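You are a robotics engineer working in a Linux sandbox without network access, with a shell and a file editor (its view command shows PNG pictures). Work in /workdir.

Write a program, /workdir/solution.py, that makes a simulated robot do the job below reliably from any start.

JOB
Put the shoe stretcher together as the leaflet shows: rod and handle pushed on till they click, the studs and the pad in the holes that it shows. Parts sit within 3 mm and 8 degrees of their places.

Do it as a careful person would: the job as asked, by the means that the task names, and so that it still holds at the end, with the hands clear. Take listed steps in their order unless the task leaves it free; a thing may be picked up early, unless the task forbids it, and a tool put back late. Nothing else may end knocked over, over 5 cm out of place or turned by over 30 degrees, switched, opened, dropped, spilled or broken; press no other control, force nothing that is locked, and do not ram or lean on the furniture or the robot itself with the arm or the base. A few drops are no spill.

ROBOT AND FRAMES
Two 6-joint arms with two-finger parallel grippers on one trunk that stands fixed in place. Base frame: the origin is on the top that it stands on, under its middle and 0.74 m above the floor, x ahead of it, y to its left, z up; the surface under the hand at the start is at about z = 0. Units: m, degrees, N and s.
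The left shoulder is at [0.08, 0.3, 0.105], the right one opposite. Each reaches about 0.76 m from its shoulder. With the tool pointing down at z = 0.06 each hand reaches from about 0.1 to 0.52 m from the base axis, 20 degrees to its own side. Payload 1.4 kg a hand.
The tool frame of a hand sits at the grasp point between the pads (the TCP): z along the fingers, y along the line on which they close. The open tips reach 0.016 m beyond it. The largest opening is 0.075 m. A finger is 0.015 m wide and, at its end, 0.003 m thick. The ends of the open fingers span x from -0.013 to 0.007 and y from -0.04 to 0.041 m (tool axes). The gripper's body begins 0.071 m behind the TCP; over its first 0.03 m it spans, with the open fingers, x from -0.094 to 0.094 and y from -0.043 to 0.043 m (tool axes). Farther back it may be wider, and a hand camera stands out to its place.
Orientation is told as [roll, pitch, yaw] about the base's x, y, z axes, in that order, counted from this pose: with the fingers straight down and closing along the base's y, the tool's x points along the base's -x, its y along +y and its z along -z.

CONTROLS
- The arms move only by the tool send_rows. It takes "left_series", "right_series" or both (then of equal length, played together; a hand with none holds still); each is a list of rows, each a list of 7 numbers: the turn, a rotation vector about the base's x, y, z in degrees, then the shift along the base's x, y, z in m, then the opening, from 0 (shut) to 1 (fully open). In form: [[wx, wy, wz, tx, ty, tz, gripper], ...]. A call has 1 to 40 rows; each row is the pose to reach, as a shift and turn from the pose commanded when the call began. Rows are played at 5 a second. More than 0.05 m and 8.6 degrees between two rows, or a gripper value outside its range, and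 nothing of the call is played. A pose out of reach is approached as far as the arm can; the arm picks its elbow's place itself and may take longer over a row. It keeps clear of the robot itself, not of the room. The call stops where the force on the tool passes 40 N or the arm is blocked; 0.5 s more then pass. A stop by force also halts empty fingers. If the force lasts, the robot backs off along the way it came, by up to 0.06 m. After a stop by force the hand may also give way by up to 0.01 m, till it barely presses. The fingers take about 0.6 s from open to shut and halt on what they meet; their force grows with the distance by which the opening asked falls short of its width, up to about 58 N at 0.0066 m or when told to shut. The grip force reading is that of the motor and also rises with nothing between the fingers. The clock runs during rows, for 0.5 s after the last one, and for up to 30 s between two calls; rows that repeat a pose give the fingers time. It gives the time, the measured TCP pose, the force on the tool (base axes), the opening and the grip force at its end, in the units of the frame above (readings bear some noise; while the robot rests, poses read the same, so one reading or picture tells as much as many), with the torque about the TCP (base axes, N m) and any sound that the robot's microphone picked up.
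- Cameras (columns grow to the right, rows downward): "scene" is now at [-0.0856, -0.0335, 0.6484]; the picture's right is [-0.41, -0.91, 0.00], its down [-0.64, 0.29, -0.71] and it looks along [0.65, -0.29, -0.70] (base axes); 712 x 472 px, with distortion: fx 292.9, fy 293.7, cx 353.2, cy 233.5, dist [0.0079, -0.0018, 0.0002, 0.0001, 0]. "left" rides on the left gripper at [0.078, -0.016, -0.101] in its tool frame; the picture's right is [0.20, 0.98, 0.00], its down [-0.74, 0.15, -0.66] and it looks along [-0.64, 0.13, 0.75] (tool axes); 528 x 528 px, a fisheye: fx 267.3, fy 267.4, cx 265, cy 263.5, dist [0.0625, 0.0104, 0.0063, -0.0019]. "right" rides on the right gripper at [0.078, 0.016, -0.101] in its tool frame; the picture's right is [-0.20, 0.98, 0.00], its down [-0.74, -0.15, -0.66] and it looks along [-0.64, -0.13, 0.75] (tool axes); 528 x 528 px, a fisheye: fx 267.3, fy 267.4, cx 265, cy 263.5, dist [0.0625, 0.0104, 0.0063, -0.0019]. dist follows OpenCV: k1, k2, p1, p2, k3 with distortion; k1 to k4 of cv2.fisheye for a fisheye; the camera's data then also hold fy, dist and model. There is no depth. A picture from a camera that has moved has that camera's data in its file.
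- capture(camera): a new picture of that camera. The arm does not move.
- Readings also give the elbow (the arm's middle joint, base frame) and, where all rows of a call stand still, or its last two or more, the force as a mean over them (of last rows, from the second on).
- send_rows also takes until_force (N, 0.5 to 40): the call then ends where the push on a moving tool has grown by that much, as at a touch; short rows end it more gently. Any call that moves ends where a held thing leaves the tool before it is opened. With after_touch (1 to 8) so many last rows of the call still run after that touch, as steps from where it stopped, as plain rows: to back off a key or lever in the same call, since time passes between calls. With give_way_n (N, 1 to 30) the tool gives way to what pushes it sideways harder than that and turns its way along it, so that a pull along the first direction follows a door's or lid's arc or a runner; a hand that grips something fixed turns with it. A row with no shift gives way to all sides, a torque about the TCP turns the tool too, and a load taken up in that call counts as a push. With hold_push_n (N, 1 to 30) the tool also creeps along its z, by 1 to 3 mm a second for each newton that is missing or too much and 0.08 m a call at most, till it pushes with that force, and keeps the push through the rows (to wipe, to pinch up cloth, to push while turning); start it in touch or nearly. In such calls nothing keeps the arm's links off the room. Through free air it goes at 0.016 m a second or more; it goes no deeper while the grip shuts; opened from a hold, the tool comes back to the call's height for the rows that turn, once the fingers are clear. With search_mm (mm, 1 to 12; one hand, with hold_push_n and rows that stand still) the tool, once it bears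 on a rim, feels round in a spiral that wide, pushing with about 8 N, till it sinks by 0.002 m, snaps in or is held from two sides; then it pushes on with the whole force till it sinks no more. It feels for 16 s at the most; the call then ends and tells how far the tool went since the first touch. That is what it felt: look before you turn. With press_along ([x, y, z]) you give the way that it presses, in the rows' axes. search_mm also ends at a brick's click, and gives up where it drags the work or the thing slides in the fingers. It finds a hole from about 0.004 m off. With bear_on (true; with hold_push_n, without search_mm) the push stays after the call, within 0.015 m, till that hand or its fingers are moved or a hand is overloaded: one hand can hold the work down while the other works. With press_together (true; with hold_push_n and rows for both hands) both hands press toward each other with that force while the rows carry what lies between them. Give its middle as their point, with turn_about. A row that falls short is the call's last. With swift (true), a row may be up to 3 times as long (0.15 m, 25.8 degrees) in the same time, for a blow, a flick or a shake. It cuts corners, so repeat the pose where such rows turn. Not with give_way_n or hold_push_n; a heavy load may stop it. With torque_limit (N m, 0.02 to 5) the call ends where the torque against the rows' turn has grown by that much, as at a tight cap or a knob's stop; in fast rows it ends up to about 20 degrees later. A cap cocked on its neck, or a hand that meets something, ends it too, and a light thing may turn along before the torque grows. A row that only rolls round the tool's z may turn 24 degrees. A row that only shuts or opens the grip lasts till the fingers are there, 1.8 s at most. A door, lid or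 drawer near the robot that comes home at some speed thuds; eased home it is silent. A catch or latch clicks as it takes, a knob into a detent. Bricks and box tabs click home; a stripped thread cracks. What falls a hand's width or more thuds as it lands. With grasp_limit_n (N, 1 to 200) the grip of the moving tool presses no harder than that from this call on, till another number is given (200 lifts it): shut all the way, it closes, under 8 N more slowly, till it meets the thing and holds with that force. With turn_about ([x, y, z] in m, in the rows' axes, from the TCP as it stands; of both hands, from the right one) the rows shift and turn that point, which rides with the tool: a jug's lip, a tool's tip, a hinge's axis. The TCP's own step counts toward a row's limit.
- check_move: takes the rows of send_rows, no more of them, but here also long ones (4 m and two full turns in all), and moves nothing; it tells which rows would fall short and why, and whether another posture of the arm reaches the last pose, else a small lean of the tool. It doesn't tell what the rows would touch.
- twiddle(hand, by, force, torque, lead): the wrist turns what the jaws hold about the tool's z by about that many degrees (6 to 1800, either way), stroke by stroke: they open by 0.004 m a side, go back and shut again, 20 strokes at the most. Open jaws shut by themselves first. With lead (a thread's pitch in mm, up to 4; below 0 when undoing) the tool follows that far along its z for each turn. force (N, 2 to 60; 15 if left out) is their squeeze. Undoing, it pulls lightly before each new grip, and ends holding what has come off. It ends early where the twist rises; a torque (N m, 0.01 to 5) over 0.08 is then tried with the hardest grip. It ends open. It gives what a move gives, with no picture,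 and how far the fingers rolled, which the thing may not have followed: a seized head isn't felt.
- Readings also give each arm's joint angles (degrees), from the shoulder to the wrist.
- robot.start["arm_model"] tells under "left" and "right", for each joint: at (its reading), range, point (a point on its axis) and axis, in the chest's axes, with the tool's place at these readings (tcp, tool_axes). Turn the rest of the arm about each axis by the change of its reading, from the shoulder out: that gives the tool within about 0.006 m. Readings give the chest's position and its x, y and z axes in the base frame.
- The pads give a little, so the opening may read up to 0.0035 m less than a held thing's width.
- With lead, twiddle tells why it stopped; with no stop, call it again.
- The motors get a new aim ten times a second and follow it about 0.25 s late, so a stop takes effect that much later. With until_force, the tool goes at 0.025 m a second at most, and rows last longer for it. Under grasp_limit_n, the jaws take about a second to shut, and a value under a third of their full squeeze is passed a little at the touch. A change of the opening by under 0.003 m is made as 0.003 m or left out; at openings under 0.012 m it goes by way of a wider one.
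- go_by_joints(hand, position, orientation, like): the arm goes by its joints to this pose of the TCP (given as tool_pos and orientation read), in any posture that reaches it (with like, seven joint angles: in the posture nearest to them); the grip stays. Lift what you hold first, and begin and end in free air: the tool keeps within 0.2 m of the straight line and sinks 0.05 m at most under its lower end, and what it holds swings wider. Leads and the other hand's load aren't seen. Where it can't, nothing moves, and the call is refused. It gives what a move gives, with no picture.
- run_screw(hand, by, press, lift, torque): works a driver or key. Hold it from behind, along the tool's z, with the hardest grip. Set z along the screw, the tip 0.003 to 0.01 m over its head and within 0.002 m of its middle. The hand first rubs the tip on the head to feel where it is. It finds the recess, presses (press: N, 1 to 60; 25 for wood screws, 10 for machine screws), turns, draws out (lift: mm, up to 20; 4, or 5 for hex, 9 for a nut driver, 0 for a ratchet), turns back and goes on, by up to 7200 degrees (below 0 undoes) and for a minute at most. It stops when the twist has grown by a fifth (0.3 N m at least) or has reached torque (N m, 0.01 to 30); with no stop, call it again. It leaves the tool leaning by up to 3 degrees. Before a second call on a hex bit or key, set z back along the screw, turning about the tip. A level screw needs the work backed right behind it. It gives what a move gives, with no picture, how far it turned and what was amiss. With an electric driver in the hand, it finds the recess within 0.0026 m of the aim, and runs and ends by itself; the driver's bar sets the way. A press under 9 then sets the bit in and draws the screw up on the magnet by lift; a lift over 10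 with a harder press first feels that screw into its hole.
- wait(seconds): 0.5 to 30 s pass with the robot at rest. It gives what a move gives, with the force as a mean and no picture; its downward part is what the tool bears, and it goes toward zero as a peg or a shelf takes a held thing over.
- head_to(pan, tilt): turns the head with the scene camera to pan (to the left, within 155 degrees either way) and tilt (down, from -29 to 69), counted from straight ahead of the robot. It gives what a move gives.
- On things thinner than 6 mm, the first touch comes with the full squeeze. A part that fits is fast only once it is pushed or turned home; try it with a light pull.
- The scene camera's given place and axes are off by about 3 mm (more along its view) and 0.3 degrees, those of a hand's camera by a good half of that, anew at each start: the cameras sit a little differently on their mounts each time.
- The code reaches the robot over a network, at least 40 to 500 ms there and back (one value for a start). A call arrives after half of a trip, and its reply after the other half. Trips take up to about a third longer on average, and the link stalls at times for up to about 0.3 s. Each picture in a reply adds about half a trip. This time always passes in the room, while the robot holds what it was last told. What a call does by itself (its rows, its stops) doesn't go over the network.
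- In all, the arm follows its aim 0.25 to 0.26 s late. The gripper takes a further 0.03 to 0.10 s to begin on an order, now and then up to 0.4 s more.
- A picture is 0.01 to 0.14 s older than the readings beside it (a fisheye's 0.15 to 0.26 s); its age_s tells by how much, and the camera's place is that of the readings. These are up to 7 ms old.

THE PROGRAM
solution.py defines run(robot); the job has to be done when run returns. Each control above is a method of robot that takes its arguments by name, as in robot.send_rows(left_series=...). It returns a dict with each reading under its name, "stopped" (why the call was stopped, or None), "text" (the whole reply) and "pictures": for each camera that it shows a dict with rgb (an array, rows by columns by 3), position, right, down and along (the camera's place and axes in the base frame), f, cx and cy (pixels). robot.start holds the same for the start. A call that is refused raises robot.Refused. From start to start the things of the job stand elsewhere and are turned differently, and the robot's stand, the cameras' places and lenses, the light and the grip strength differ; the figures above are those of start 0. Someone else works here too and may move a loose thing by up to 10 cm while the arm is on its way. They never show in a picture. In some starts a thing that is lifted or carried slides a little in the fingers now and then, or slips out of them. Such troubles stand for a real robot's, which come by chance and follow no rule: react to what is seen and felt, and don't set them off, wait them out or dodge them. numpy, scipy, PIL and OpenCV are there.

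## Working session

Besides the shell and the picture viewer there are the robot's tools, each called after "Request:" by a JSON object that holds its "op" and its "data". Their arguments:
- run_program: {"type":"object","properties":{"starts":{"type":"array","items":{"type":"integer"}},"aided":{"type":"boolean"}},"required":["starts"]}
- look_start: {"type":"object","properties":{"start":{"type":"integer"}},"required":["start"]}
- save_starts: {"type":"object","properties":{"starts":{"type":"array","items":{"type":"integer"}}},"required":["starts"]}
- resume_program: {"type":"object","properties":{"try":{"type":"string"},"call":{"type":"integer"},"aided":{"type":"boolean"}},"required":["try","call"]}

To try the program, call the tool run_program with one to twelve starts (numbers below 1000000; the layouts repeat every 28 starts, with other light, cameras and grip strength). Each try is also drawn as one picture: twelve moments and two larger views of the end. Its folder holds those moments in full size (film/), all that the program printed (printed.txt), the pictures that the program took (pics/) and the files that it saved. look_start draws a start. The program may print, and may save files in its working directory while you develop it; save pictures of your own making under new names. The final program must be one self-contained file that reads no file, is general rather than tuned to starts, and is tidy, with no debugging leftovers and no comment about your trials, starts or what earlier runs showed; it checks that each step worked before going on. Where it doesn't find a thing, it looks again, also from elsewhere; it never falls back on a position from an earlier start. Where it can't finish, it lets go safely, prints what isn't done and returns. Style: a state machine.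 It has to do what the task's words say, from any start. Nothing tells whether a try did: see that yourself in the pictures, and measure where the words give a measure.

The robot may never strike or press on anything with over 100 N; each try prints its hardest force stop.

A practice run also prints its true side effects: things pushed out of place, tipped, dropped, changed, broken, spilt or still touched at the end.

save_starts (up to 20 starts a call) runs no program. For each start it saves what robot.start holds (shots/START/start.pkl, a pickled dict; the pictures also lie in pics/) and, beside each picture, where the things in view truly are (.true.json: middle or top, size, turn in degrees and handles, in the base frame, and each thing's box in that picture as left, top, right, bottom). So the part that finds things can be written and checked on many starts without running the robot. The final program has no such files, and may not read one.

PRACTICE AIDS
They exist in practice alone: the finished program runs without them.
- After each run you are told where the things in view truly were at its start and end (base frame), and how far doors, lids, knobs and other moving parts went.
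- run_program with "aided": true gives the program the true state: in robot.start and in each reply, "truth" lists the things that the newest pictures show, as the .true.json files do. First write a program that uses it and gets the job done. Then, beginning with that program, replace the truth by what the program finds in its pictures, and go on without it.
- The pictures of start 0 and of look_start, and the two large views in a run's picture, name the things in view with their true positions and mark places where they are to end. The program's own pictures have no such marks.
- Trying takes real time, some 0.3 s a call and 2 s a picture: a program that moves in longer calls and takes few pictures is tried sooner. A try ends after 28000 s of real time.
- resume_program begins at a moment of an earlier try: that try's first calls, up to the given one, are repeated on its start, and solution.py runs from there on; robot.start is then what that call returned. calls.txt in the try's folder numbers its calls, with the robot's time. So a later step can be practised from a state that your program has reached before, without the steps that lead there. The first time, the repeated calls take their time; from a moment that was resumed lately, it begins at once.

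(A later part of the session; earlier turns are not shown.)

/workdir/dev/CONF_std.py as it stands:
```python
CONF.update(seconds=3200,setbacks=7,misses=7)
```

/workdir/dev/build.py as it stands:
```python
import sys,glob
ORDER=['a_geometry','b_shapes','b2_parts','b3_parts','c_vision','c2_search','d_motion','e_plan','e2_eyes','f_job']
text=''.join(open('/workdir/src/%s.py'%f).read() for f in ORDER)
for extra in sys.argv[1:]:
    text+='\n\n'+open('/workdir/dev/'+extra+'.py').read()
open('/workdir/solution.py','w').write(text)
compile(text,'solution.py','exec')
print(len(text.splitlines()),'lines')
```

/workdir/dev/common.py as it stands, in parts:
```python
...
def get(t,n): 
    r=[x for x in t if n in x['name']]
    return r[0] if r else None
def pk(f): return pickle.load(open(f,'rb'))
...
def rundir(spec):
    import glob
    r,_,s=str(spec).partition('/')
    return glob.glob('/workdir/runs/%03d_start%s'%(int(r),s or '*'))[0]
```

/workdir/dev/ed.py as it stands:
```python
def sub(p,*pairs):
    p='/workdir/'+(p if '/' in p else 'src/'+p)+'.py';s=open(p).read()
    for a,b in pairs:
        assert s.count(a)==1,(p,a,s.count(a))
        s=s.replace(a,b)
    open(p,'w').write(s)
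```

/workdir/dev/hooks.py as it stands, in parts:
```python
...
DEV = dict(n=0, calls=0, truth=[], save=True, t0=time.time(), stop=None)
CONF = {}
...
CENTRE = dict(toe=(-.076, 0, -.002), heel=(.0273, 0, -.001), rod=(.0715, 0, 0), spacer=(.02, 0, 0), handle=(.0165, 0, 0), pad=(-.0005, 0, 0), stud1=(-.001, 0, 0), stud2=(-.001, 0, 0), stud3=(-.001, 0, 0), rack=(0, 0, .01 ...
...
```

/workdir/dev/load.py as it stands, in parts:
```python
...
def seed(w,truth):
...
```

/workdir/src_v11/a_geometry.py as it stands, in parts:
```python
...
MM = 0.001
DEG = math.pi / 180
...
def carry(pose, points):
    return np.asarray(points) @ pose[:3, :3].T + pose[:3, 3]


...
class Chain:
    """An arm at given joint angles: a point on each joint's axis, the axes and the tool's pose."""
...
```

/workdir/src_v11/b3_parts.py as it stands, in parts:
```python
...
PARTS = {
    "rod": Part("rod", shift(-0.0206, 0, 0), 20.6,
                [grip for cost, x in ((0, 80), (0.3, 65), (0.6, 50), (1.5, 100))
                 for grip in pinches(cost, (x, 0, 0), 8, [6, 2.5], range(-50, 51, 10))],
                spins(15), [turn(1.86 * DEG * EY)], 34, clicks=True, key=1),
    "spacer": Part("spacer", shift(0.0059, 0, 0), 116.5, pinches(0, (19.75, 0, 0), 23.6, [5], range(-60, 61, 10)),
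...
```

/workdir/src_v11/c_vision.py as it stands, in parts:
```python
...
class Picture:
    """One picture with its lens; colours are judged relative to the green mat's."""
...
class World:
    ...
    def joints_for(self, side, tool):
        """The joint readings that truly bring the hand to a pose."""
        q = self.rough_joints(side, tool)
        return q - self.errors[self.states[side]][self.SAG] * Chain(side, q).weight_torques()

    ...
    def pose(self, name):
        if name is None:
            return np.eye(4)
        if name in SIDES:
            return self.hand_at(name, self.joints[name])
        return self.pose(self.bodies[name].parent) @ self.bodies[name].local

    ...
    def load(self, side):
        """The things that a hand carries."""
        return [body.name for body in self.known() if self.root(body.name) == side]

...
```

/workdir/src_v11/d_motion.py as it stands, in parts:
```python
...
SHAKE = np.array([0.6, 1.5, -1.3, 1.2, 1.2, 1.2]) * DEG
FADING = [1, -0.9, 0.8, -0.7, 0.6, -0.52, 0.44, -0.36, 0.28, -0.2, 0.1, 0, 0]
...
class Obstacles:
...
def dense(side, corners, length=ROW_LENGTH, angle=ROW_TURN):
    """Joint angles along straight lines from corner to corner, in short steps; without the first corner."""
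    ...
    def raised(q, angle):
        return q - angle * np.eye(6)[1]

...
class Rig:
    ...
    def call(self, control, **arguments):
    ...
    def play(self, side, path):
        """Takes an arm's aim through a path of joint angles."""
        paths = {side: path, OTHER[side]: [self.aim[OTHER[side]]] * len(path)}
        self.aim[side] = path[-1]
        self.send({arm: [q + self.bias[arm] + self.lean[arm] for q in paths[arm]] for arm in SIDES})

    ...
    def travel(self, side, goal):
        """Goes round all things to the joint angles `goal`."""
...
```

```bash
cd /workdir && cat > dev/t99.py <<'EOF'
exec(open('/workdir/dev/load.py').read())
for run,ids in (('46/67024',(107,108,109,110)),('46/71033',(103,104,105,118,119,120)),('46/279577',(90,91,92,93)),('46/65015',range(107,115))):
    for i in ids:
        p=pk(rundir(run)+'/p%03d.pkl'%i);r=p['reply'];c=p['camera'];d=r['pictures'][c]
        side=c if c!='scene' else 'left'
        q=p['joints'][side]
        tool=Chain(side,q).tool
        given=Picture(c,d).given_pose
        print(run,i,c,'age',d.get('age_s'),'q',q/DEG,'cam given - from joints',(given[:3,3]-(tool@p['mount'][side])[:3,3])/MM,'left q',p['joints']['left']/DEG if c=='right' and i==120 else '')
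print([k for k in r if k!='pictures'],[k for k in d if k!='rgb'])
EOF
python3 dev/t99.py
```

```text
46/67024 107 left age 0.237 q [-31.07  59.47  38.87  70.01 -33.42 -53.91] cam given - from joints [ 0.23 -0.07  0.13] left q 
46/67024 108 left age 0.252 q [-31.1   64.58  22.36  81.93 -33.38 -53.57] cam given - from joints [-0.12  0.15 -1.11] left q 
46/67024 109 left age 0.239 q [-29.01  31.16  85.77  36.53 -17.44 -24.73] cam given - from joints [ 0.31 -0.03  0.43] left q 
46/67024 110 left age 0.248 q [-29.01  31.16  85.77  36.53 -17.44 -24.73] cam given - from joints [ 2.07 -0.91  2.58] left q 
46/71033 103 right age 0.204 q [30.32 61.78 37.51 42.61 22.19 24.23] cam given - from joints [0.14 0.08 0.03] left q 
46/71033 104 right age 0.216 q [30.28 66.87 20.7  54.61 22.26 24.3 ] cam given - from joints [-0.28 -0.36 -0.55] left q 
46/71033 105 right age 0.192 q [39.89 50.45 57.32 30.81  8.34  9.11] cam given - from joints [0.07 0.36 0.64] left q 
46/71033 118 left age 0.243 q [-31.88  66.64  18.53  83.3  -35.49 -53.14] cam given - from joints [-0.19 -0.36 -0.17] left q 
46/71033 119 left age 0.226 q [-30.54  27.61  90.32  35.03 -20.75 -25.51] cam given - from joints [-1.69  0.99 -0.28] left q 
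46/71033 120 right age 0.211 q [85.45 22.88 88.29 65.53 36.39 82.7 ] cam given - from joints [-0.21 -0.01 -0.19] left q [-30.41  27.63  89.34  35.59 -20.64 -25.47]
46/279577 90 right age 0.223 q [30.71 64.26 32.51 45.46 22.99 25.58] cam given - from joints [-0.14  0.47  0.1 ] left q 
46/279577 91 right age 0.241 q [30.7  67.99 21.46 53.19 23.1  25.59] cam given - from joints [ 0.12  0.01 -0.15] left q 
46/279577 92 right age 0.237 q [39.6  49.68 58.49 29.82  8.47  8.96] cam given - from joints [0.85 0.66 0.89] left q 
46/279577 93 right age 0.241 q [39.91 51.42 60.79 25.57  7.73  8.65] cam given - from joints [-0.16 -0.15  0.  ] left q 
46/65015 107 right age 0.237 q [32.3  48.89 46.93 46.48 19.59 22.56] cam given - from joints [-0.13 -0.13  0.31] left q 
46/65015 108 right age 0.237 q [31.68 55.22 40.47 46.69 20.02 22.49] cam given - from joints [-0.16 -0.41  0.14] left q 
46/65015 109 right age 0.253 q [31.03 58.54 38.92 45.71 19.29 21.72] cam given - from joints [-0.08  0.32  0.38] left q 
46/65015 110 right age 0.232 q [30.45 62.85 33.99 46.59 19.13 21.51] cam given - from joints [-0.18  0.21  0.08] left q 
46/65015 111 right age 0.227 q [30.59 62.73 33.44 46.62 19.47 21.66] cam given - from joints [-0.12 -0.17  0.15] left q 
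46/65015 112 right age 0.225 q [30.54 62.75 32.42 47.48 19.42 21.73] cam given - from joints [ 0.49 -0.64  0.31] left q 
46/65015 113 right age 0.246 q [30.45 63.31 32.05 47.72 19.34 21.71] cam given - from joints [-0.18 -0.28  0.48] left q 
46/65015 114 right age 0.234 q [30.49 63.76 28.85 49.48 19.41 21.66] cam given - from joints [-0.39  0.26  0.01] left q 
['stopped', 'text', 'taken', 'truth'] ['position', 'right', 'down', 'along', 'f', 'cx', 'cy', 'fy', 'dist', 'model', 'age_s']
```

```bash
cd /workdir && cp dev/CONF.py dev/CONF_std.py && cat > dev/CONF.py <<'EOF'
def _main(job,state):
    rig,w=job.rig,job.world
    side='left'
    def tcp(): return Chain(side,w.joints[side]).tool[:3,3]
    def drift():
        a=tcp();rig.call('wait',seconds=1.5);return np.linalg.norm(tcp()-a)/MM
    up=np.array([0,-14,0,0,0,0])*DEG
    A=np.array([-31.1,64.58,22.36,81.93,-33.38,-53.57])*DEG+2*up
    B=np.array([-29.01,31.16,85.77,36.53,-17.44,-24.73])*DEG+2*up
    C=np.array([-31.07,59.47,38.87,70.01,-33.42,-53.91])*DEG+2*up
    def go(goal,k,stride=0.02): rig.play(side,dense(side,[rig.aim[side],goal],stride)+[goal]*k)
    go(B,6);drift()
    for k in range(0,9):
        go(A,k);a=drift();go(B,k);b=drift()
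        go(C,8);drift()
        p=list(np.linspace(C,A,5)[1:]);rig.play(side,p+p[-1:]*k);c=drift()
        go(B,8);drift()
        print('rest rows',k,'to stretched %.1f  to folded %.1f  lift %.1f'%(a,b,c))
    for k in range(0,5):
        out=[]
        for goal in (C,B):
            go(goal,8);drift()
            for _ in range(3):
                rig.play(side,[goal+f*0.7*SHAKE for f in FADING[:-2]+[0]*(k or 0)] if k else [goal+f*0.7*SHAKE for f in FADING[:-2]]);out.append(drift())
        print('settle zeros',k,np.array(out))
CONF.update(main=_main)
EOF
python3 dev/build.py hooks
```

```text
2736 lines
```

Request:
{"op": "run_program", "data": {"starts": [67024], "aided": true}}

```text
start 67024: the program ran to its end; ended at 444 s after 172 calls; force stops 0; side effects: none; picture: runs/047_start67024/film.png
truly, at the start (base frame, m): stretcher toe block middle [0.256, 0.09, 0.031], turned 173.0 degrees; length spacer middle [0.535, -0.049, 0.035], turned 0.0 degrees; stretcher heel block middle [0.684, 0.166, 0.032], turned 76.0 degrees; bunion stud middle [0.14, -0.07, 0.032], turned 0.0 degrees; bunion stud middle [0.188, -0.07, 0.032], turned 0.0 degrees; bunion stud middle [0.236, -0.07, 0.032], turned 0.0 degrees; instep pad middle [0.165, -0.01, 0.032], turned 0.0 degrees; stretcher rod middle [0.385, -0.049, 0.033], turned -90.0 degrees; stretcher handle middle [0.639, -0.025, 0.034], turned -179.0 degrees; shoe stretcher leaflet middle [0.402, 0.342, 0.133], turned -2.0 degrees; shoe stretcher project board middle [0.4, 0.05, 0.005], turned 0.0 degrees; parts rack middle [0.4, -0.04, 0.021], turned 0.0 degrees
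truly, at the end (base frame, m): stretcher toe block middle [0.256, 0.09, 0.031], turned 173.0 degrees; length spacer middle [0.535, -0.049, 0.035], turned 0.0 degrees; stretcher heel block middle [0.684, 0.166, 0.032], turned 76.0 degrees; bunion stud middle [0.14, -0.07, 0.032], turned 0.0 degrees; bunion stud middle [0.188, -0.07, 0.032], turned 0.0 degrees; bunion stud middle [0.236, -0.07, 0.032], turned 0.0 degrees; instep pad middle [0.165, -0.01, 0.032], turned 0.0 degrees; stretcher rod middle [0.385, -0.049, 0.033], turned -90.0 degrees; stretcher handle middle [0.639, -0.025, 0.034], turned -179.0 degrees; shoe stretcher project board middle [0.4, 0.05, 0.005], turned 0.0 degrees; parts rack middle [0.4, -0.04, 0.021], turned 0.0 degrees; shoe stretcher leaflet middle [0.402, 0.342, 0.133], turned -2.0 degrees
rest rows 0 to stretched 4.4  to folded 0.4  lift 0.2
rest rows 1 to stretched 2.4  to folded 1.1  lift 0.1
rest rows 2 to stretched 2.2  to folded 0.3  lift 0.0
rest rows 3 to stretched 0.3  to folded 0.3  lift 0.3
rest rows 4 to stretched 0.1  to folded 0.4  lift 0.1
rest rows 5 to stretched 0.3  to folded 0.3  lift 0.1
rest rows 6 to stretched 0.1  to folded 0.3  lift 0.1
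rest rows 7 to stretched 0.2  to folded 0.3  lift 0.0
rest rows 8 to stretched 0.3  to folded 0.4  lift 0.2
settle zeros 0 [0.2 0.2 0.1 0.1 0.  0. ]
settle zeros 1 [0.  0.1 0.1 0.  0.1 0. ]
settle zeros 2 [0.1 0.1 0.1 0.  0.1 0.1]
settle zeros 3 [0.1 0.1 0.1 0.1 0.  0. ]
settle zeros 4 [0.1 0.1 0.1 0.1 0.1 0.1]
```

```bash
cd /workdir && python3 - <<'EOF'
import glob
print(sorted(glob.glob('/workdir/runs/046_start67024/ck31*.pkl')))
EOF
echo /workdir/runs/046_start67024/ck315_MAKE_ROOM.pkl > dev/RESUME
cat > dev/CONF.py <<'EOF'
def _main(job,state):
    rig,w=job.rig,job.world
    side='left'
    def report(tag,r):
        t=[x for x in r.get('truth',[]) if 'handle' in x['name']]
        cam=np.array(r['pictures'][side]['position'])/MM if side in r.get('pictures',{}) else ''
        print(tag,r.get('clock',r.get('taken')),'true handle',np.array(t[0]['centre'])/MM if t else None,'believed',carry(w.pose('handle'),CENTRE['handle'])/MM,'cam',cam,'q',w.joints[side]/DEG)
    def series(tag):
        report(tag+' move',DEV['reply'])
        for i in range(4): report('   capture',rig.call('capture',camera=side))
        report('   wait',rig.call('wait',seconds=1));report('   capture',rig.call('capture',camera=side))
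    A=rig.aim[side].copy()
    entry=PARTS['handle'].entry
    B=rig.joints_for(side,raised(job.goal(entry+15*MM),15*MM))
    play=rig.play
    for k in (0,3,6):
        def p(s,path): 
            print('rows',len(path)+k); play(s,path+path[-1:]*k)
        rig.play=p
        rig.travel(side,B);series('to B +%d'%k)
        rig.travel(side,A);series('to A +%d'%k)
CONF.update(main=_main)
EOF
python3 dev/build.py hooks
```

```text
['/workdir/runs/046_start67024/ck315_MAKE_ROOM.pkl', '/workdir/runs/046_start67024/ck317_RECOVER.pkl', '/workdir/runs/046_start67024/ck318_CHOOSE.pkl', '/workdir/runs/046_start67024/ck318_FIND.pkl']
2736 lines
```

Request:
{"op": "resume_program", "data": {"try": "046_start67024", "call": 315, "aided": true}}

```text
start 67024: the program ran to its end; ended at 811 s after 42 calls; force stops 0; side effects: ss handle is still touched; picture: runs/048_start67024/film.png
truly, at the start (base frame, m): stretcher toe block middle [0.256, 0.09, 0.031], turned 173.0 degrees; length spacer middle [0.535, -0.049, 0.035], turned 0.0 degrees; stretcher heel block middle [0.684, 0.166, 0.032], turned 76.0 degrees; bunion stud middle [0.14, -0.07, 0.032], turned 0.0 degrees; bunion stud middle [0.188, -0.07, 0.032], turned 0.0 degrees; bunion stud middle [0.236, -0.07, 0.032], turned 0.0 degrees; instep pad middle [0.165, -0.01, 0.032], turned 0.0 degrees; stretcher rod middle [0.385, -0.049, 0.033], turned -90.0 degrees; stretcher handle middle [0.639, -0.025, 0.034], turned -179.0 degrees; shoe stretcher leaflet middle [0.402, 0.342, 0.133], turned -2.0 degrees; shoe stretcher project board middle [0.4, 0.05, 0.005], turned 0.0 degrees; parts rack middle [0.4, -0.04, 0.021], turned 0.0 degrees
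truly, at the end (base frame, m): stretcher toe block middle [0.258, 0.09, 0.031], turned 180.0 degrees; length spacer middle [0.36, 0.09, 0.032], turned 0.0 degrees; stretcher heel block middle [0.408, 0.091, 0.032], turned 0.0 degrees; bunion stud middle [0.109, -0.067, 0.032], turned 0.0 degrees; bunion stud middle [0.157, -0.067, 0.032], turned 0.0 degrees; bunion stud middle [0.205, -0.067, 0.032], turned 0.0 degrees; instep pad middle [0.134, -0.007, 0.032], turned 0.0 degrees; stretcher rod middle [0.385, 0.09, 0.033], turned 90.0 degrees; stretcher handle middle [0.529, 0.081, 0.044], turned 115.0 degrees; shoe stretcher project board middle [0.4, 0.05, 0.005], turned 0.0 degrees; parts rack middle [0.369, -0.038, 0.021], turned 0.0 degrees; shoe stretcher leaflet middle [0.402, 0.342, 0.133], turned -2.0 degrees
-32.8 -53.1]
   capture  true handle [530.  81.  43.] believed [538.7  77.5  45.4] cam [441.6   8.4  93.2] q [-30.9  61.7  28.5  77.9 -32.8 -53.1]
   capture  true handle [530.  81.  43.] believed [538.7  77.5  45.4] cam [441.6   8.4  93.2] q [-30.9  61.7  28.5  77.9 -32.8 -53.1]
   capture  true handle [530.  81.  43.] believed [538.7  77.5  45.4] cam [441.6   8.4  93.2] q [-30.9  61.7  28.5  77.9 -32.8 -53.1]
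   wait 798.9 true handle [530.  81.  43.] believed [538.6  77.5  45.3] cam  q [-31.   61.8  28.5  78.  -32.8 -53. ]
   capture  true handle [530.  81.  43.] believed [538.6  77.5  45.3] cam [441.5   8.4  93.1] q [-31.   61.8  28.5  78.  -32.8 -53. ]
rows 14
to B +6 move 802.5 true handle [481.  93.  29.] believed [487.9  92.9  29.2] cam  q [-29.1  31.8  85.6  36.9 -17.2 -24.5]
   capture  true handle [481.  93.  29.] believed [487.9  92.9  29.2] cam [369.7  79.1  83.6] q [-29.1  31.8  85.6  36.9 -17.2 -24.5]
   capture  true handle [481.  93.  29.] believed [487.9  92.9  29.2] cam [369.7  79.1  83.7] q [-29.1  31.8  85.6  36.9 -17.2 -24.5]
   capture  true handle [481.  93.  29.] believed [487.9  92.9  29.2] cam [369.7  79.1  83.7] q [-29.1  31.8  85.6  36.9 -17.2 -24.5]
   capture  true handle [481.  93.  29.] believed [487.9  92.9  29.2] cam [369.8  79.1  83.7] q [-29.1  31.8  85.6  36.9 -17.2 -24.5]
   wait 804.8 true handle [481.  93.  29.] believed [488.1  92.8  29.6] cam  q [-29.1  31.8  85.6  36.8 -17.3 -24.5]
   capture  true handle [481.  93.  29.] believed [488.1  92.8  29.6] cam [369.9  79.1  83.9] q [-29.1  31.8  85.6  36.8 -17.3 -24.5]
rows 14
to A +6 move 808.5 true handle [529.  81.  44.] believed [537.9  77.4  47.4] cam  q [-31.   63.3  25.   80.4 -33.  -53.2]
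   capture  true handle [529.  81.  44.] believed [537.9  77.4  47.4] cam [441.1   8.   94.9] q [-31.   63.3  25.   80.4 -33.  -53.2]
   capture  true handle [529.  81.  44.] believed [537.9  77.4  47.4] cam [441.1   8.   94.9] q [-31.   63.3  25.   80.4 -33.  -53.2]
   capture  true handle [529.  81.  44.] believed [537.9  77.4  47.4] cam [441.1   8.   94.9] q [-31.   63.3  25.   80.4 -33.  -53.2]
   capture  true handle [529.  81.  44.] believed [537.9  77.4  47.4] cam [441.1   8.   94.9] q [-31.   63.3  25.   80.4 -33.  -53.2]
   wait 810.8 true handle [529.  81.  44.] believed [537.8  77.4  47.2] cam  q [-31.1  63.2  25.3  80.2 -33.  -53.2]
   capture  true handle [529.  81.  44.] believed [537.8  77.4  47.2] cam [441.1   8.   94.8] q [-31.1  63.2  25.3  80.2 -33.  -53.2]
```

```bash
cd /workdir && cut -c1-175 runs/048_start67024/printed.txt | head -32; cat dev/RESUME; head -12 runs/048_start67024/calls.txt
```

```text
rows 8
to B +0 move 780.9 true handle [472.  99.  22.] believed [490.9  92.8  35.3] cam  q [-29.1  30.9  86.1  35.9 -17.6 -24.7]
   capture  true handle [476.  97.  26.] believed [490.9  92.8  35.3] cam [371.4  78.4  87.8] q [-29.1  30.9  86.1  35.9 -17.6 -24.7]
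   capture  true handle [480.  95.  32.] believed [490.9  92.8  35.3] cam [371.3  78.5  87.8] q [-29.1  30.9  86.1  35.9 -17.6 -24.7]
   capture  true handle [484.  92.  37.] believed [490.9  92.8  35.3] cam [372.3  78.3  88.8] q [-29.1  30.9  86.1  35.9 -17.6 -24.7]
   capture  true handle [485.  92.  38.] believed [490.9  92.8  35.3] cam [372.8  77.8  89.5] q [-29.1  30.9  86.1  35.9 -17.6 -24.7]
   wait 783.2 true handle [485.  92.  38.] believed [492.6  91.8  39. ] cam  q [-29.   30.8  85.5  36.2 -17.5 -24.6]
   capture  true handle [485.  92.  39.] believed [492.6  91.8  39. ] cam [372.9  77.7  89.6] q [-29.   30.8  85.5  36.2 -17.5 -24.6]
rows 8
to A +0 move 785.7 true handle [531.  80.  45.] believed [538.2  77.5  45.3] cam  q [-31.   62.7  26.6  79.3 -32.9 -53.2]
   capture  true handle [529.  81.  41.] believed [538.2  77.5  45.3] cam [441.2   8.4  92. ] q [-31.   62.7  26.6  79.3 -32.9 -53.2]
   capture  true handle [528.  82.  40.] believed [538.2  77.5  45.3] cam [440.5   8.6  91.3] q [-31.   62.7  26.6  79.3 -32.9 -53.2]
   capture  true handle [528.  82.  40.] believed [538.2  77.5  45.3] cam [440.5   8.6  91.3] q [-31.   62.7  26.6  79.3 -32.9 -53.2]
   capture  true handle [528.  82.  40.] believed [538.2  77.5  45.3] cam [440.5   8.6  91.3] q [-31.   62.7  26.6  79.3 -32.9 -53.2]
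   wait 788.1 true handle [528.  82.  40.] believed [537.1  78.3  42.9] cam  q [-31.   62.8  27.   79.3 -32.9 -53.2]
   capture  true handle [528.  82.  40.] believed [537.1  78.3  42.9] cam [440.4   8.6  91.2] q [-31.   62.8  27.   79.3 -32.9 -53.2]
rows 11
to B +3 move 791.1 true handle [481.  93.  29.] believed [488.4  92.9  29.6] cam  q [-29.1  31.8  85.7  36.7 -17.3 -24.7]
   capture  true handle [481.  93.  29.] believed [488.4  92.9  29.6] cam [370.3  78.7  83.6] q [-29.1  31.8  85.7  36.7 -17.3 -24.7]
   capture  true handle [481.  93.  29.] believed [488.4  92.9  29.6] cam [370.3  78.7  83.6] q [-29.1  31.8  85.7  36.7 -17.3 -24.7]
   capture  true handle [481.  93.  29.] believed [488.4  92.9  29.6] cam [370.3  78.7  83.7] q [-29.1  31.8  85.7  36.7 -17.3 -24.7]
   capture  true handle [481.  93.  29.] believed [488.4  92.9  29.6] cam [370.3  78.7  83.7] q [-29.1  31.8  85.7  36.7 -17.3 -24.7]
   wait 793.5 true handle [481.  93.  29.] believed [488.6  92.8  29.9] cam  q [-29.1  31.8  85.6  36.8 -17.2 -24.7]
   capture  true handle [481.  93.  29.] believed [488.6  92.8  29.9] cam [370.5  78.7  83.9] q [-29.1  31.8  85.6  36.8 -17.2 -24.7]
rows 11
to A +3 move 796.5 true handle [530.  81.  43.] believed [538.7  77.5  45.4] cam  q [-30.9  61.7  28.5  77.9 -32.8 -53.1]
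   capture  true handle [530.  81.  43.] believed [538.7  77.5  45.4] cam [441.6   8.4  93.2] q [-30.9  61.7  28.5  77.9 -32.8 -53.1]
   capture  true handle [530.  81.  43.] believed [538.7  77.5  45.4] cam [441.6   8.4  93.2] q [-30.9  61.7  28.5  77.9 -32.8 -53.1]
   capture  true handle [530.  81.  43.] believed [538.7  77.5  45.4] cam [441.6   8.4  93.2] q [-30.9  61.7  28.5  77.9 -32.8 -53.1]
   capture  true handle [530.  81.  43.] believed [538.7  77.5  45.4] cam [441.6   8.4  93.2] q [-30.9  61.7  28.5  77.9 -32.8 -53.1]
   wait 798.9 true handle [530.  81.  43.] believed [538.6  77.5  45.3] cam  q [-31.   61.8  28.5  78.  -32.8 -53. ]
   capture  true handle [530.  81.  43.] believed [538.6  77.5  45.3] cam [441.5   8.4  93.1] q [-31.   61.8  28.5  78.  -32.8 -53. ]
/workdir/runs/046_start67024/ck315_MAKE_ROOM.pkl
1 0.1 s capture
2 0.8 s capture
3 5.3 s send_rows
4 5.4 s capture
5 11.3 s send_rows
6 12.9 s send_rows
7 15.8 s send_rows
8 15.9 s capture
9 22.1 s send_rows
10 26.3 s send_rows
11 26.4 s capture
12 27.1 s capture
```

```bash
cd /workdir && cp dev/CONF_std.py dev/CONF.py; rm -f dev/RESUME; grep -n "\* 3\|\* 2\|REST" src/d_motion.py; sed -n 1,80p src/d_motion.py
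```

```text
287:                return self.play(side, dense(side, [self.aim[side]] + corners[1:], stride) + [goal] * 3)
301:        self.play(side, path + path[-1:] * 2)


# ---------------------------------------------------------------- moving

OTHER = {"left": "right", "right": "left"}
JOINT_MARGIN = 2 * DEG
ROW_LENGTH, ROW_TURN = 0.035, 6.5 * DEG
TRAVEL_GAP = 0.025
WRIST_OUT = 0.09  # nearer to the first joint's axis, the tool's pose hardly tells that joint's angle
MOST_LEAN = 29 * DEG  # an arm whose joint lies farther off its aim stops as blocked
MOST_BIAS = np.array([1.5, 2, 2, 4, 4, 4]) * DEG  # a joint that rests farther off is held back by something
# A joint sticks anywhere near its aim. Shaking the aim, ever less, leaves the joint in the middle.
SHAKE = np.array([0.6, 1.5, -1.3, 1.2, 1.2, 1.2]) * DEG
FADING = [1, -0.9, 0.8, -0.7, 0.6, -0.52, 0.44, -0.36, 0.28, -0.2, 0.1, 0, 0]


class Trouble(Exception):
    """A step did not go as planned."""


class Crowding(Trouble):
    """The robot keeps its arms from coming any nearer to each other."""


class Obstacles:
    """All that an arm and its load must not touch. berth: how many times wider a gap to the other arm has to be."""

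    def __init__(self, world, side, ignore=(), extra=(), berth=1):
        self.world, self.side = world, side
        self.load = [(solid, world.relative(name, side)) for name in world.load(side) if name not in ignore
                     for solid in SHAPES[name] if solid.opaque]
        solids = [(None, solid, np.eye(4)) for solid in (TABLE, *STAND)] + [(None, *entry) for entry in extra]
        solids += [(name, solid, pose) for name, solid, pose in world.placed_solids()
                   if solid.opaque and name not in (*ignore, side + " arm") and world.root(name) != side]
        self.planes = [solid.planes @ inverse(pose) - [0, 0, 0, solid.margin] for _, solid, pose in solids]
        self.probes = [carry(pose, solid.probes) for _, solid, pose in solids]
        self.margins = [solid.margin for _, solid, _ in solids]
        self.weights = np.array([1 / berth if name in (OTHER[side], OTHER[side] + " arm") else 1 for name, _, _ in solids])
        self.all_planes = np.vstack(self.planes)
        self.firsts = np.cumsum([0] + [len(planes) for planes in self.planes[:-1]])

    def solids_gap(self, solids, enough):
        """The least distance of the placed solids from the obstacles, or `enough`."""
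        centres = np.array([[*carry(pose, solid.centre), 1] for solid, pose in solids])
        least = np.maximum.reduceat(centres @ self.all_planes.T, self.firsts, axis=1)
        least -= np.array([[solid.radius + solid.margin] for solid, _ in solids])
        result = enough
        for i, j in zip(*np.nonzero(least * self.weights < enough)):
            solid, pose = solids[i]
            planes = self.planes[j] @ pose
            gap = (solid.probes @ planes[:, :3].T + planes[:, 3]).max(1).min() - solid.margin
            if (gap - solid.radius) * self.weights[j] < result:
                inner = solid.clearance(carry(inverse(pose), self.probes[j])).min()
                result = min(result, min(gap, inner - solid.margin - self.margins[j]) * self.weights[j])
        return result

    def gap(self, q, opening, enough=TRAVEL_GAP):
        """The least distance of the arm, its hand and its load from anything, or `enough`."""
        hand, limbs = self.world.hand_at(self.side, q), arm_solids(self.world.true_chain(self.side, q))
        solids = [(solid, hand @ pose) for solid, pose in hand_solids(self.side, opening) + self.load]
        points = np.vstack([carry(pose, solid.corners) for solid, pose in solids])
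        own = min(solid.clearance(carry(inverse(pose), points)).min() for solid, pose in limbs[:2])
        return min(own + 0.01, self.solids_gap(solids + limbs[2:], enough))


def wrist_out(side, q):
    chain = Chain(side, q)
    return np.cross(chain.points[4] - chain.points[0], chain.axes[1])[2]


def is_sound(side, q):
    """Whether a posture is one to plan with."""
    return joint_room(q).min() >= JOINT_MARGIN and wrist_out(side, q) >= WRIST_OUT


def dense(side, corners, length=ROW_LENGTH, angle=ROW_TURN):
    """Joint angles along straight lines from corner to corner, in short steps; without the first corner."""
    path = []
    for start, end in zip(corners, corners[1:]):
        tools = [Chain(side, q).tool for q in np.linspace(start, end, 7)]
```

```bash
cd /workdir && sed -n 80,360p src/d_motion.py
```

```text
        tools = [Chain(side, q).tool for q in np.linspace(start, end, 7)]
        steps = max(max(np.linalg.norm(step[3:]) / length, np.linalg.norm(step[:3]) / angle)
                    for step in map(step_between, tools, tools[1:]))
        path += list(np.linspace(start, end, 2 + int(6 * steps))[1:])
    return path


def find_route(obstacles, start, goal, opening, room, dice):
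    """Corners of a way that leaves all things `room`, less only near its ends; or None."""
    side = obstacles.side
    ends = [(Chain(side, q).tool[:3, 3], obstacles.gap(q, opening) - 1.5 * MM) for q in (start, goal)]
    least_out = min(WRIST_OUT, *(wrist_out(side, q) - 2 * MM for q in (start, goal)))

    def is_free(corners, room=room):
        path = dense(side, corners, 0.015, 5 * DEG)[:-1]
        for i in sorted(range(len(path)), key=lambda i: i % 5):
            ways = [(np.linalg.norm(Chain(side, path[i]).tool[:3, 3] - end), gap) for end, gap in ends]
            need = min(room, *(0.2 * way + (gap if way < 0.03 else max(gap, -4 * MM)) for way, gap in ways))
            if wrist_out(side, path[i]) < least_out or obstacles.gap(path[i], opening, need) < need:
                return False
        return True

    def raised(q, angle):
        return q - angle * np.eye(6)[1]

    if is_free([start, goal]):
        return [start, goal]
    level = max(end[2] for end, _ in ends)
    if obstacles.load:  # it is kept low, so that it doesn't fall far if it slips
        tools = np.array([Chain(side, q).tool for q in np.linspace(start, goal, 6)])
        for share, lift in itertools.product((0.8, 0.6), np.arange(0.012, 0.08, 0.012)):
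            tools[:, 2, 3] = level + lift
            corners = [start, *solve_joints(side, tools), goal]
            if all(is_sound(side, q) for q in corners[1:-1]) and is_free(corners, share * room):
                return corners
    for first, last in ((3, 3), (6, 6), (12, 12), (0, 15), (15, 0), (22, 22)):
        corners = [start, raised(start, first * DEG), raised(goal, last * DEG), goal]
        if is_free(corners):
            return corners
    reached = [[start]], [[goal]]
    for attempt in range(500):
        near, far = reached[attempt % 2], reached[1 - attempt % 2]
        way = near[dice.integers(len(near))]
        corner = way[-1] + dice.normal(0, 18 * DEG, 6) * dice.uniform(0.2, 1.3)
        corner += dice.uniform(0, 0.4) * (far[0][0] - way[-1])
        if obstacles.load and Chain(side, corner).tool[2, 3] > level + 0.04 + attempt * 0.5 * MM:
            continue
        if is_sound(side, corner) and obstacles.gap(corner, opening) >= room and is_free([way[-1], corner]):
            near.append(way + [corner])
            for rest in sorted(far, key=lambda other: len(other) + np.abs(other[-1] - corner).sum())[:2]:
                if is_free([corner, rest[-1]]):
                    corners = near[-1] + rest[::-1]
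                    return corners[::-1] if attempt % 2 else corners
    return None


def lean_for(world, side, q, force, point):
    """By how much an arm that stays at q has to be aimed past it to exert `force` at `point`."""
    return world.true_chain(side, q).torques(force, point) / STIFFNESS


def bearable(q, lean):
    return np.abs(lean).max() <= MOST_LEAN and joint_room(q + lean).min() > 0


def arms_gap(commands):
    """The least distance of the arms at a pair of commands: the robot keeps them apart where they are aimed."""
    chains = {side: Chain(side, commands[side]) for side in SIDES}
    limbs = {side: arm_solids(chains[side])[1:] for side in SIDES}
    gaps = []
    for side, chain in chains.items():
        solids = [(solid, chain.tool @ pose) for solid, pose in hand_solids(side, 0.03)] + limbs[side]
        points = np.vstack([carry(pose, solid.probes) for solid, pose in solids])
        gaps += [limb.clearance(carry(inverse(pose), points)).min() for limb, pose in limbs[OTHER[side]]]
    return min(gaps)


class Rig:
    """The robot's controls, in terms of the world model.

    An arm's command is the sum of three sets of joint angles. aim: where it is to rest. bias: what
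    makes up for its sag. lean: what makes it exert a force. width: that of a hand's load.
    adrift: after a stop it is not known exactly what command the robot counts its rows from.
    """

    def __init__(self, robot):
        self.robot, self.world, self.readings = robot, World(robot.start), robot.start
        self.aim, self.command = dict(self.world.joints), dict(self.world.joints)
        self.bias = {side: np.zeros(6) for side in SIDES}
        self.lean = {side: np.zeros(6) for side in SIDES}
        self.asked_opening = {side: MAX_OPENING for side in SIDES}
        self.width = {side: 0.0 for side in SIDES}
        self.shakes = {side: 0 for side in SIDES}
        self.clicks, self.adrift = 0, False
        self.dice = np.random.default_rng(0)

    def call(self, control, **arguments):
        try:
            reply = getattr(self.robot, control)(**arguments)
        except self.robot.Refused as refusal:
            raise Trouble(f"{control} was refused: {refusal}") from None
        if "left_tool_pos" in reply:
            self.readings = reply
            self.world.take_readings(reply)
        self.clicks += any(word in str(reply.get("heard")) for word in ("snap", "click"))
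        return reply

    def dropper(self):
        """The hand whose fingers have shut on nothing since they took hold, or None."""
        return next((side for side in SIDES if self.width[side] and self.world.opening[side] < self.width[side] - 4.5 * MM), None)

    def rows(self, side, commands):
        start = Chain(side, self.command[side]).tool
        grip = float(np.clip(self.asked_opening[side] / MAX_OPENING, 0, 1))
        steps = [step_between(start, Chain(side, q).tool) for q in commands]
        return [[*map(float, step[:3] / DEG), *map(float, step[3:]), grip] for step in steps]

    def send(self, commands):
        """Sends equally many joint commands to both arms, in as many calls as it takes."""
        lead = max(len(dense(side, [self.command[side], commands[side][0]])) for side in SIDES)
        commands = {side: [*np.linspace(self.command[side], way[0], lead + 1)[1:], *way[1:]] for side, way in commands.items()}
        count = 40 if max(np.ptp(way, axis=0).max() for way in commands.values()) < 50 * DEG else 22
        reply = self.call("send_rows", **{side + "_series": self.rows(side, commands[side][:count]) for side in SIDES})
        stopped, short = reply["stopped"], re.findall(r"(\w+) hand out of reach.*?row (\d+).*?short by ([\d.]+) m", reply["text"])
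        before, self.command = self.command, {side: commands[side][:count][-1] for side in SIDES}
        if short:
            self.fall_short({side: [before[side], *commands[side]] for side in SIDES}, short)
        self.adrift |= bool(short or stopped)
        if stopped or not any(lean.any() for lean in self.lean.values()):
            self.anchor()
        # A fork that the toe block leaves also counts as a grip that is lost; that is no reason to stop.
        if short or self.dropper() or (stopped and "left the tool" not in stopped):
            for side in SIDES:
                leaning = self.lean[side].any() and not stopped
                self.lean[side] = (self.command[side] - self.bias[side] - self.aim[side]) * leaning
                self.aim[side] = self.command[side] - self.bias[side] - self.lean[side]
            if "other arm" in reply["text"]:
                raise Crowding("the arms are in each other's way")
            raise Trouble(stopped or ("a pose is out of reach" if short else "a part has left the fingers"))
        if stopped:
            count = int(re.search(r"row (\d+)", stopped).group(1)) - 1
        if count < len(commands["left"]):
            self.send({side: way[count:] for side, way in commands.items()})

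    def anchor(self):
        """If adrift, commands each arm to the very pose that it reads."""
        sides, self.adrift = SIDES * self.adrift, False
        for side in sides:
            readings, self.command[side] = self.readings, self.world.joints[side]
            try:
                self.call("go_by_joints", hand=side, position=list(readings[side + "_tool_pos"]),
                          orientation=list(readings[side + "_orientation"]), like=list(readings[side + "_joint angles"]))
            except Trouble:
                self.adrift = True

    def fall_short(self, commands, reports):
        """Takes back the commands to where a call ended that did not reach a row. reports: (side, row, metres)."""
        row = min(int(report[1]) for report in reports)
        self.command = {side: commands[side][row] for side in SIDES}
        for side, _, metres in reports:
            start, end = commands[side][row - 1:row + 1]
            length = np.linalg.norm((Chain(side, end).tool - Chain(side, start).tool)[:3, 3])
            self.command[side] = end + (start - end) * min(float(metres) / max(length, MM), 1)

    def play(self, side, path):
        """Takes an arm's aim through a path of joint angles."""
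        paths = {side: path, OTHER[side]: [self.aim[OTHER[side]]] * len(path)}
        self.aim[side] = path[-1]
        self.send({arm: [q + self.bias[arm] + self.lean[arm] for q in paths[arm]] for arm in SIDES})

    def set_opening(self, side, opening):
        self.asked_opening[side], self.width[side] = opening, 0.0
        self.play(side, [self.aim[side]] * 5)

    def exert(self, leans, aims=()):
        """Changes the arms' leans, and with them their aims, little by little."""
        self.lean.update(leans)
        self.aim.update(aims)
        goals = {side: self.aim[side] + self.bias[side] + self.lean[side] for side in SIDES}
        count = 2 + int(max(np.abs(goals[side] - self.command[side]).max() for side in SIDES) / (2 * DEG))
        self.send({side: [*np.linspace(self.command[side], goal, count)[1:], goal] for side, goal in goals.items()})

    def relax(self, sides=SIDES):
        leaning = [side for side in sides if self.lean[side].any()]
        if leaning:
            self.exert({side: np.zeros(6) for side in leaning})
        for side in leaning:
            self.world.loosen_arm(side, 0.3)

    def joints_for(self, side, *tools):
        """The joint angles for the first of some poses that is within reach."""
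        for tool in tools:
            q = self.world.joints_for(side, tool)
            if joint_room(q).min() >= (JOINT_MARGIN / 2 if tool is tools[-1] else JOINT_MARGIN):
                return q
        raise Trouble(f"the {side} hand can't reach its goal")

    def travel(self, side, goal):
        """Goes round all things to the joint angles `goal`."""
        world = self.world
        opening = world.opening[side] if self.width[side] else max(world.opening[side], self.asked_opening[side])
        for divisor, berth in ((1, 2), (2, 3.5), (2, 2), (5, 4), (5, 1)):
            room = TRAVEL_GAP / divisor
            corners = find_route(Obstacles(world, side, berth=berth), world.joints[side], goal, opening, room, self.dice)
            if corners:
                self.shakes[side] = 0
                stride = 0.01 + room * (0.4 if self.width[side] else 1)
                return self.play(side, dense(side, [self.aim[side]] + corners[1:], stride) + [goal] * 3)
        raise Trouble(f"no free way for the {side} hand")

    def line(self, side, tools, step):
        """The path along which the hand goes straight from its aim to one pose after the other."""
        path = []
        for start, end in zip([self.world.hand_at(side, self.aim[side]), *tools], tools):
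            way = step_between(start, end)
            count = 1 + int(max(np.linalg.norm(way[:3]) / (4 * DEG), np.linalg.norm(way[3:]) / step))
            path += [self.joints_for(side, nudged(start, way * (i + 1) / count)) for i in range(count)]
        return path

    def move(self, side, *tools, step=0.012):
        path = self.line(side, tools, step)
        self.play(side, path + path[-1:] * 2)

    def settle(self, side, tool, strength=1.0):
        """Goes straight to a pose in free air, shakes the joints into place and learns their bias."""
        path = self.line(side, [tool], 0.012)
        self.shakes[side] = 1 if len(path) > 3 else self.shakes[side] + 1
        self.play(side, path + [path[-1] + k * strength * SHAKE for k in FADING])
        change = (self.aim[side] - self.world.joints[side]) * max(1 / self.shakes[side], 0.33)
        bias = np.clip(self.bias[side] + change, -MOST_BIAS, MOST_BIAS)
        self.aim[side], self.bias[side] = self.aim[side] + self.bias[side] - bias, bias

    def glide(self, side, *tools, step=1.5 * MM, strength=0.8):
        """Goes slowly straight through poses; the shaking keeps the joints from sticking and parts from jamming."""
        path = self.line(side, tools, step)
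        shaken = [q + (-1) ** (len(path) - i) * strength * SHAKE for i, q in enumerate(path)]
        self.play(side, shaken + [path[-1] + k * strength * SHAKE for k in FADING[2:]])

    def capture(self, camera):
        picture = Picture(camera, self.call("capture", camera=camera)["pictures"][camera])
        if camera in SIDES:
            self.world.learn_mount(picture)
        if self.world.is_known("board"):
            self.world.balance(picture)
        return picture
```

```bash
cd /workdir && cp -r src src_v12_pre && python3 - <<'E'
exec(open('/workdir/dev/ed.py').read())
sub('d_motion',
 ("TRAVEL_GAP = 0.025\n", "TRAVEL_GAP = 0.025\nREST_ROWS = 6  # a soft arm swings on after a move, and a picture is a little older than the readings\n"),
 ("stride) + [goal] * 3)", "stride) + [goal] * REST_ROWS)"),
 ("self.play(side, path + path[-1:] * 2)", "self.play(side, path + path[-1:] * (REST_ROWS - 1))"))
E
python3 dev/build.py && python3 -c "import solution; print('ok')" && awk 'length>130' solution.py | wc -l && wc -l solution.py && grep -n "open(\|np.save\|imwrite\|truth" solution.py | head; python3 - <<'E'
import random
random.seed(77)
for L in (25,20,12,4,27,7,3,24):
    n=random.randrange(4000,35000)*28+L
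    print(L,n)
E
```

```text
2587 lines
ok
0
2587 solution.py
25 845205
20 343888
12 411024
4 293024
27 332667
7 289191
3 866687
24 974144
```

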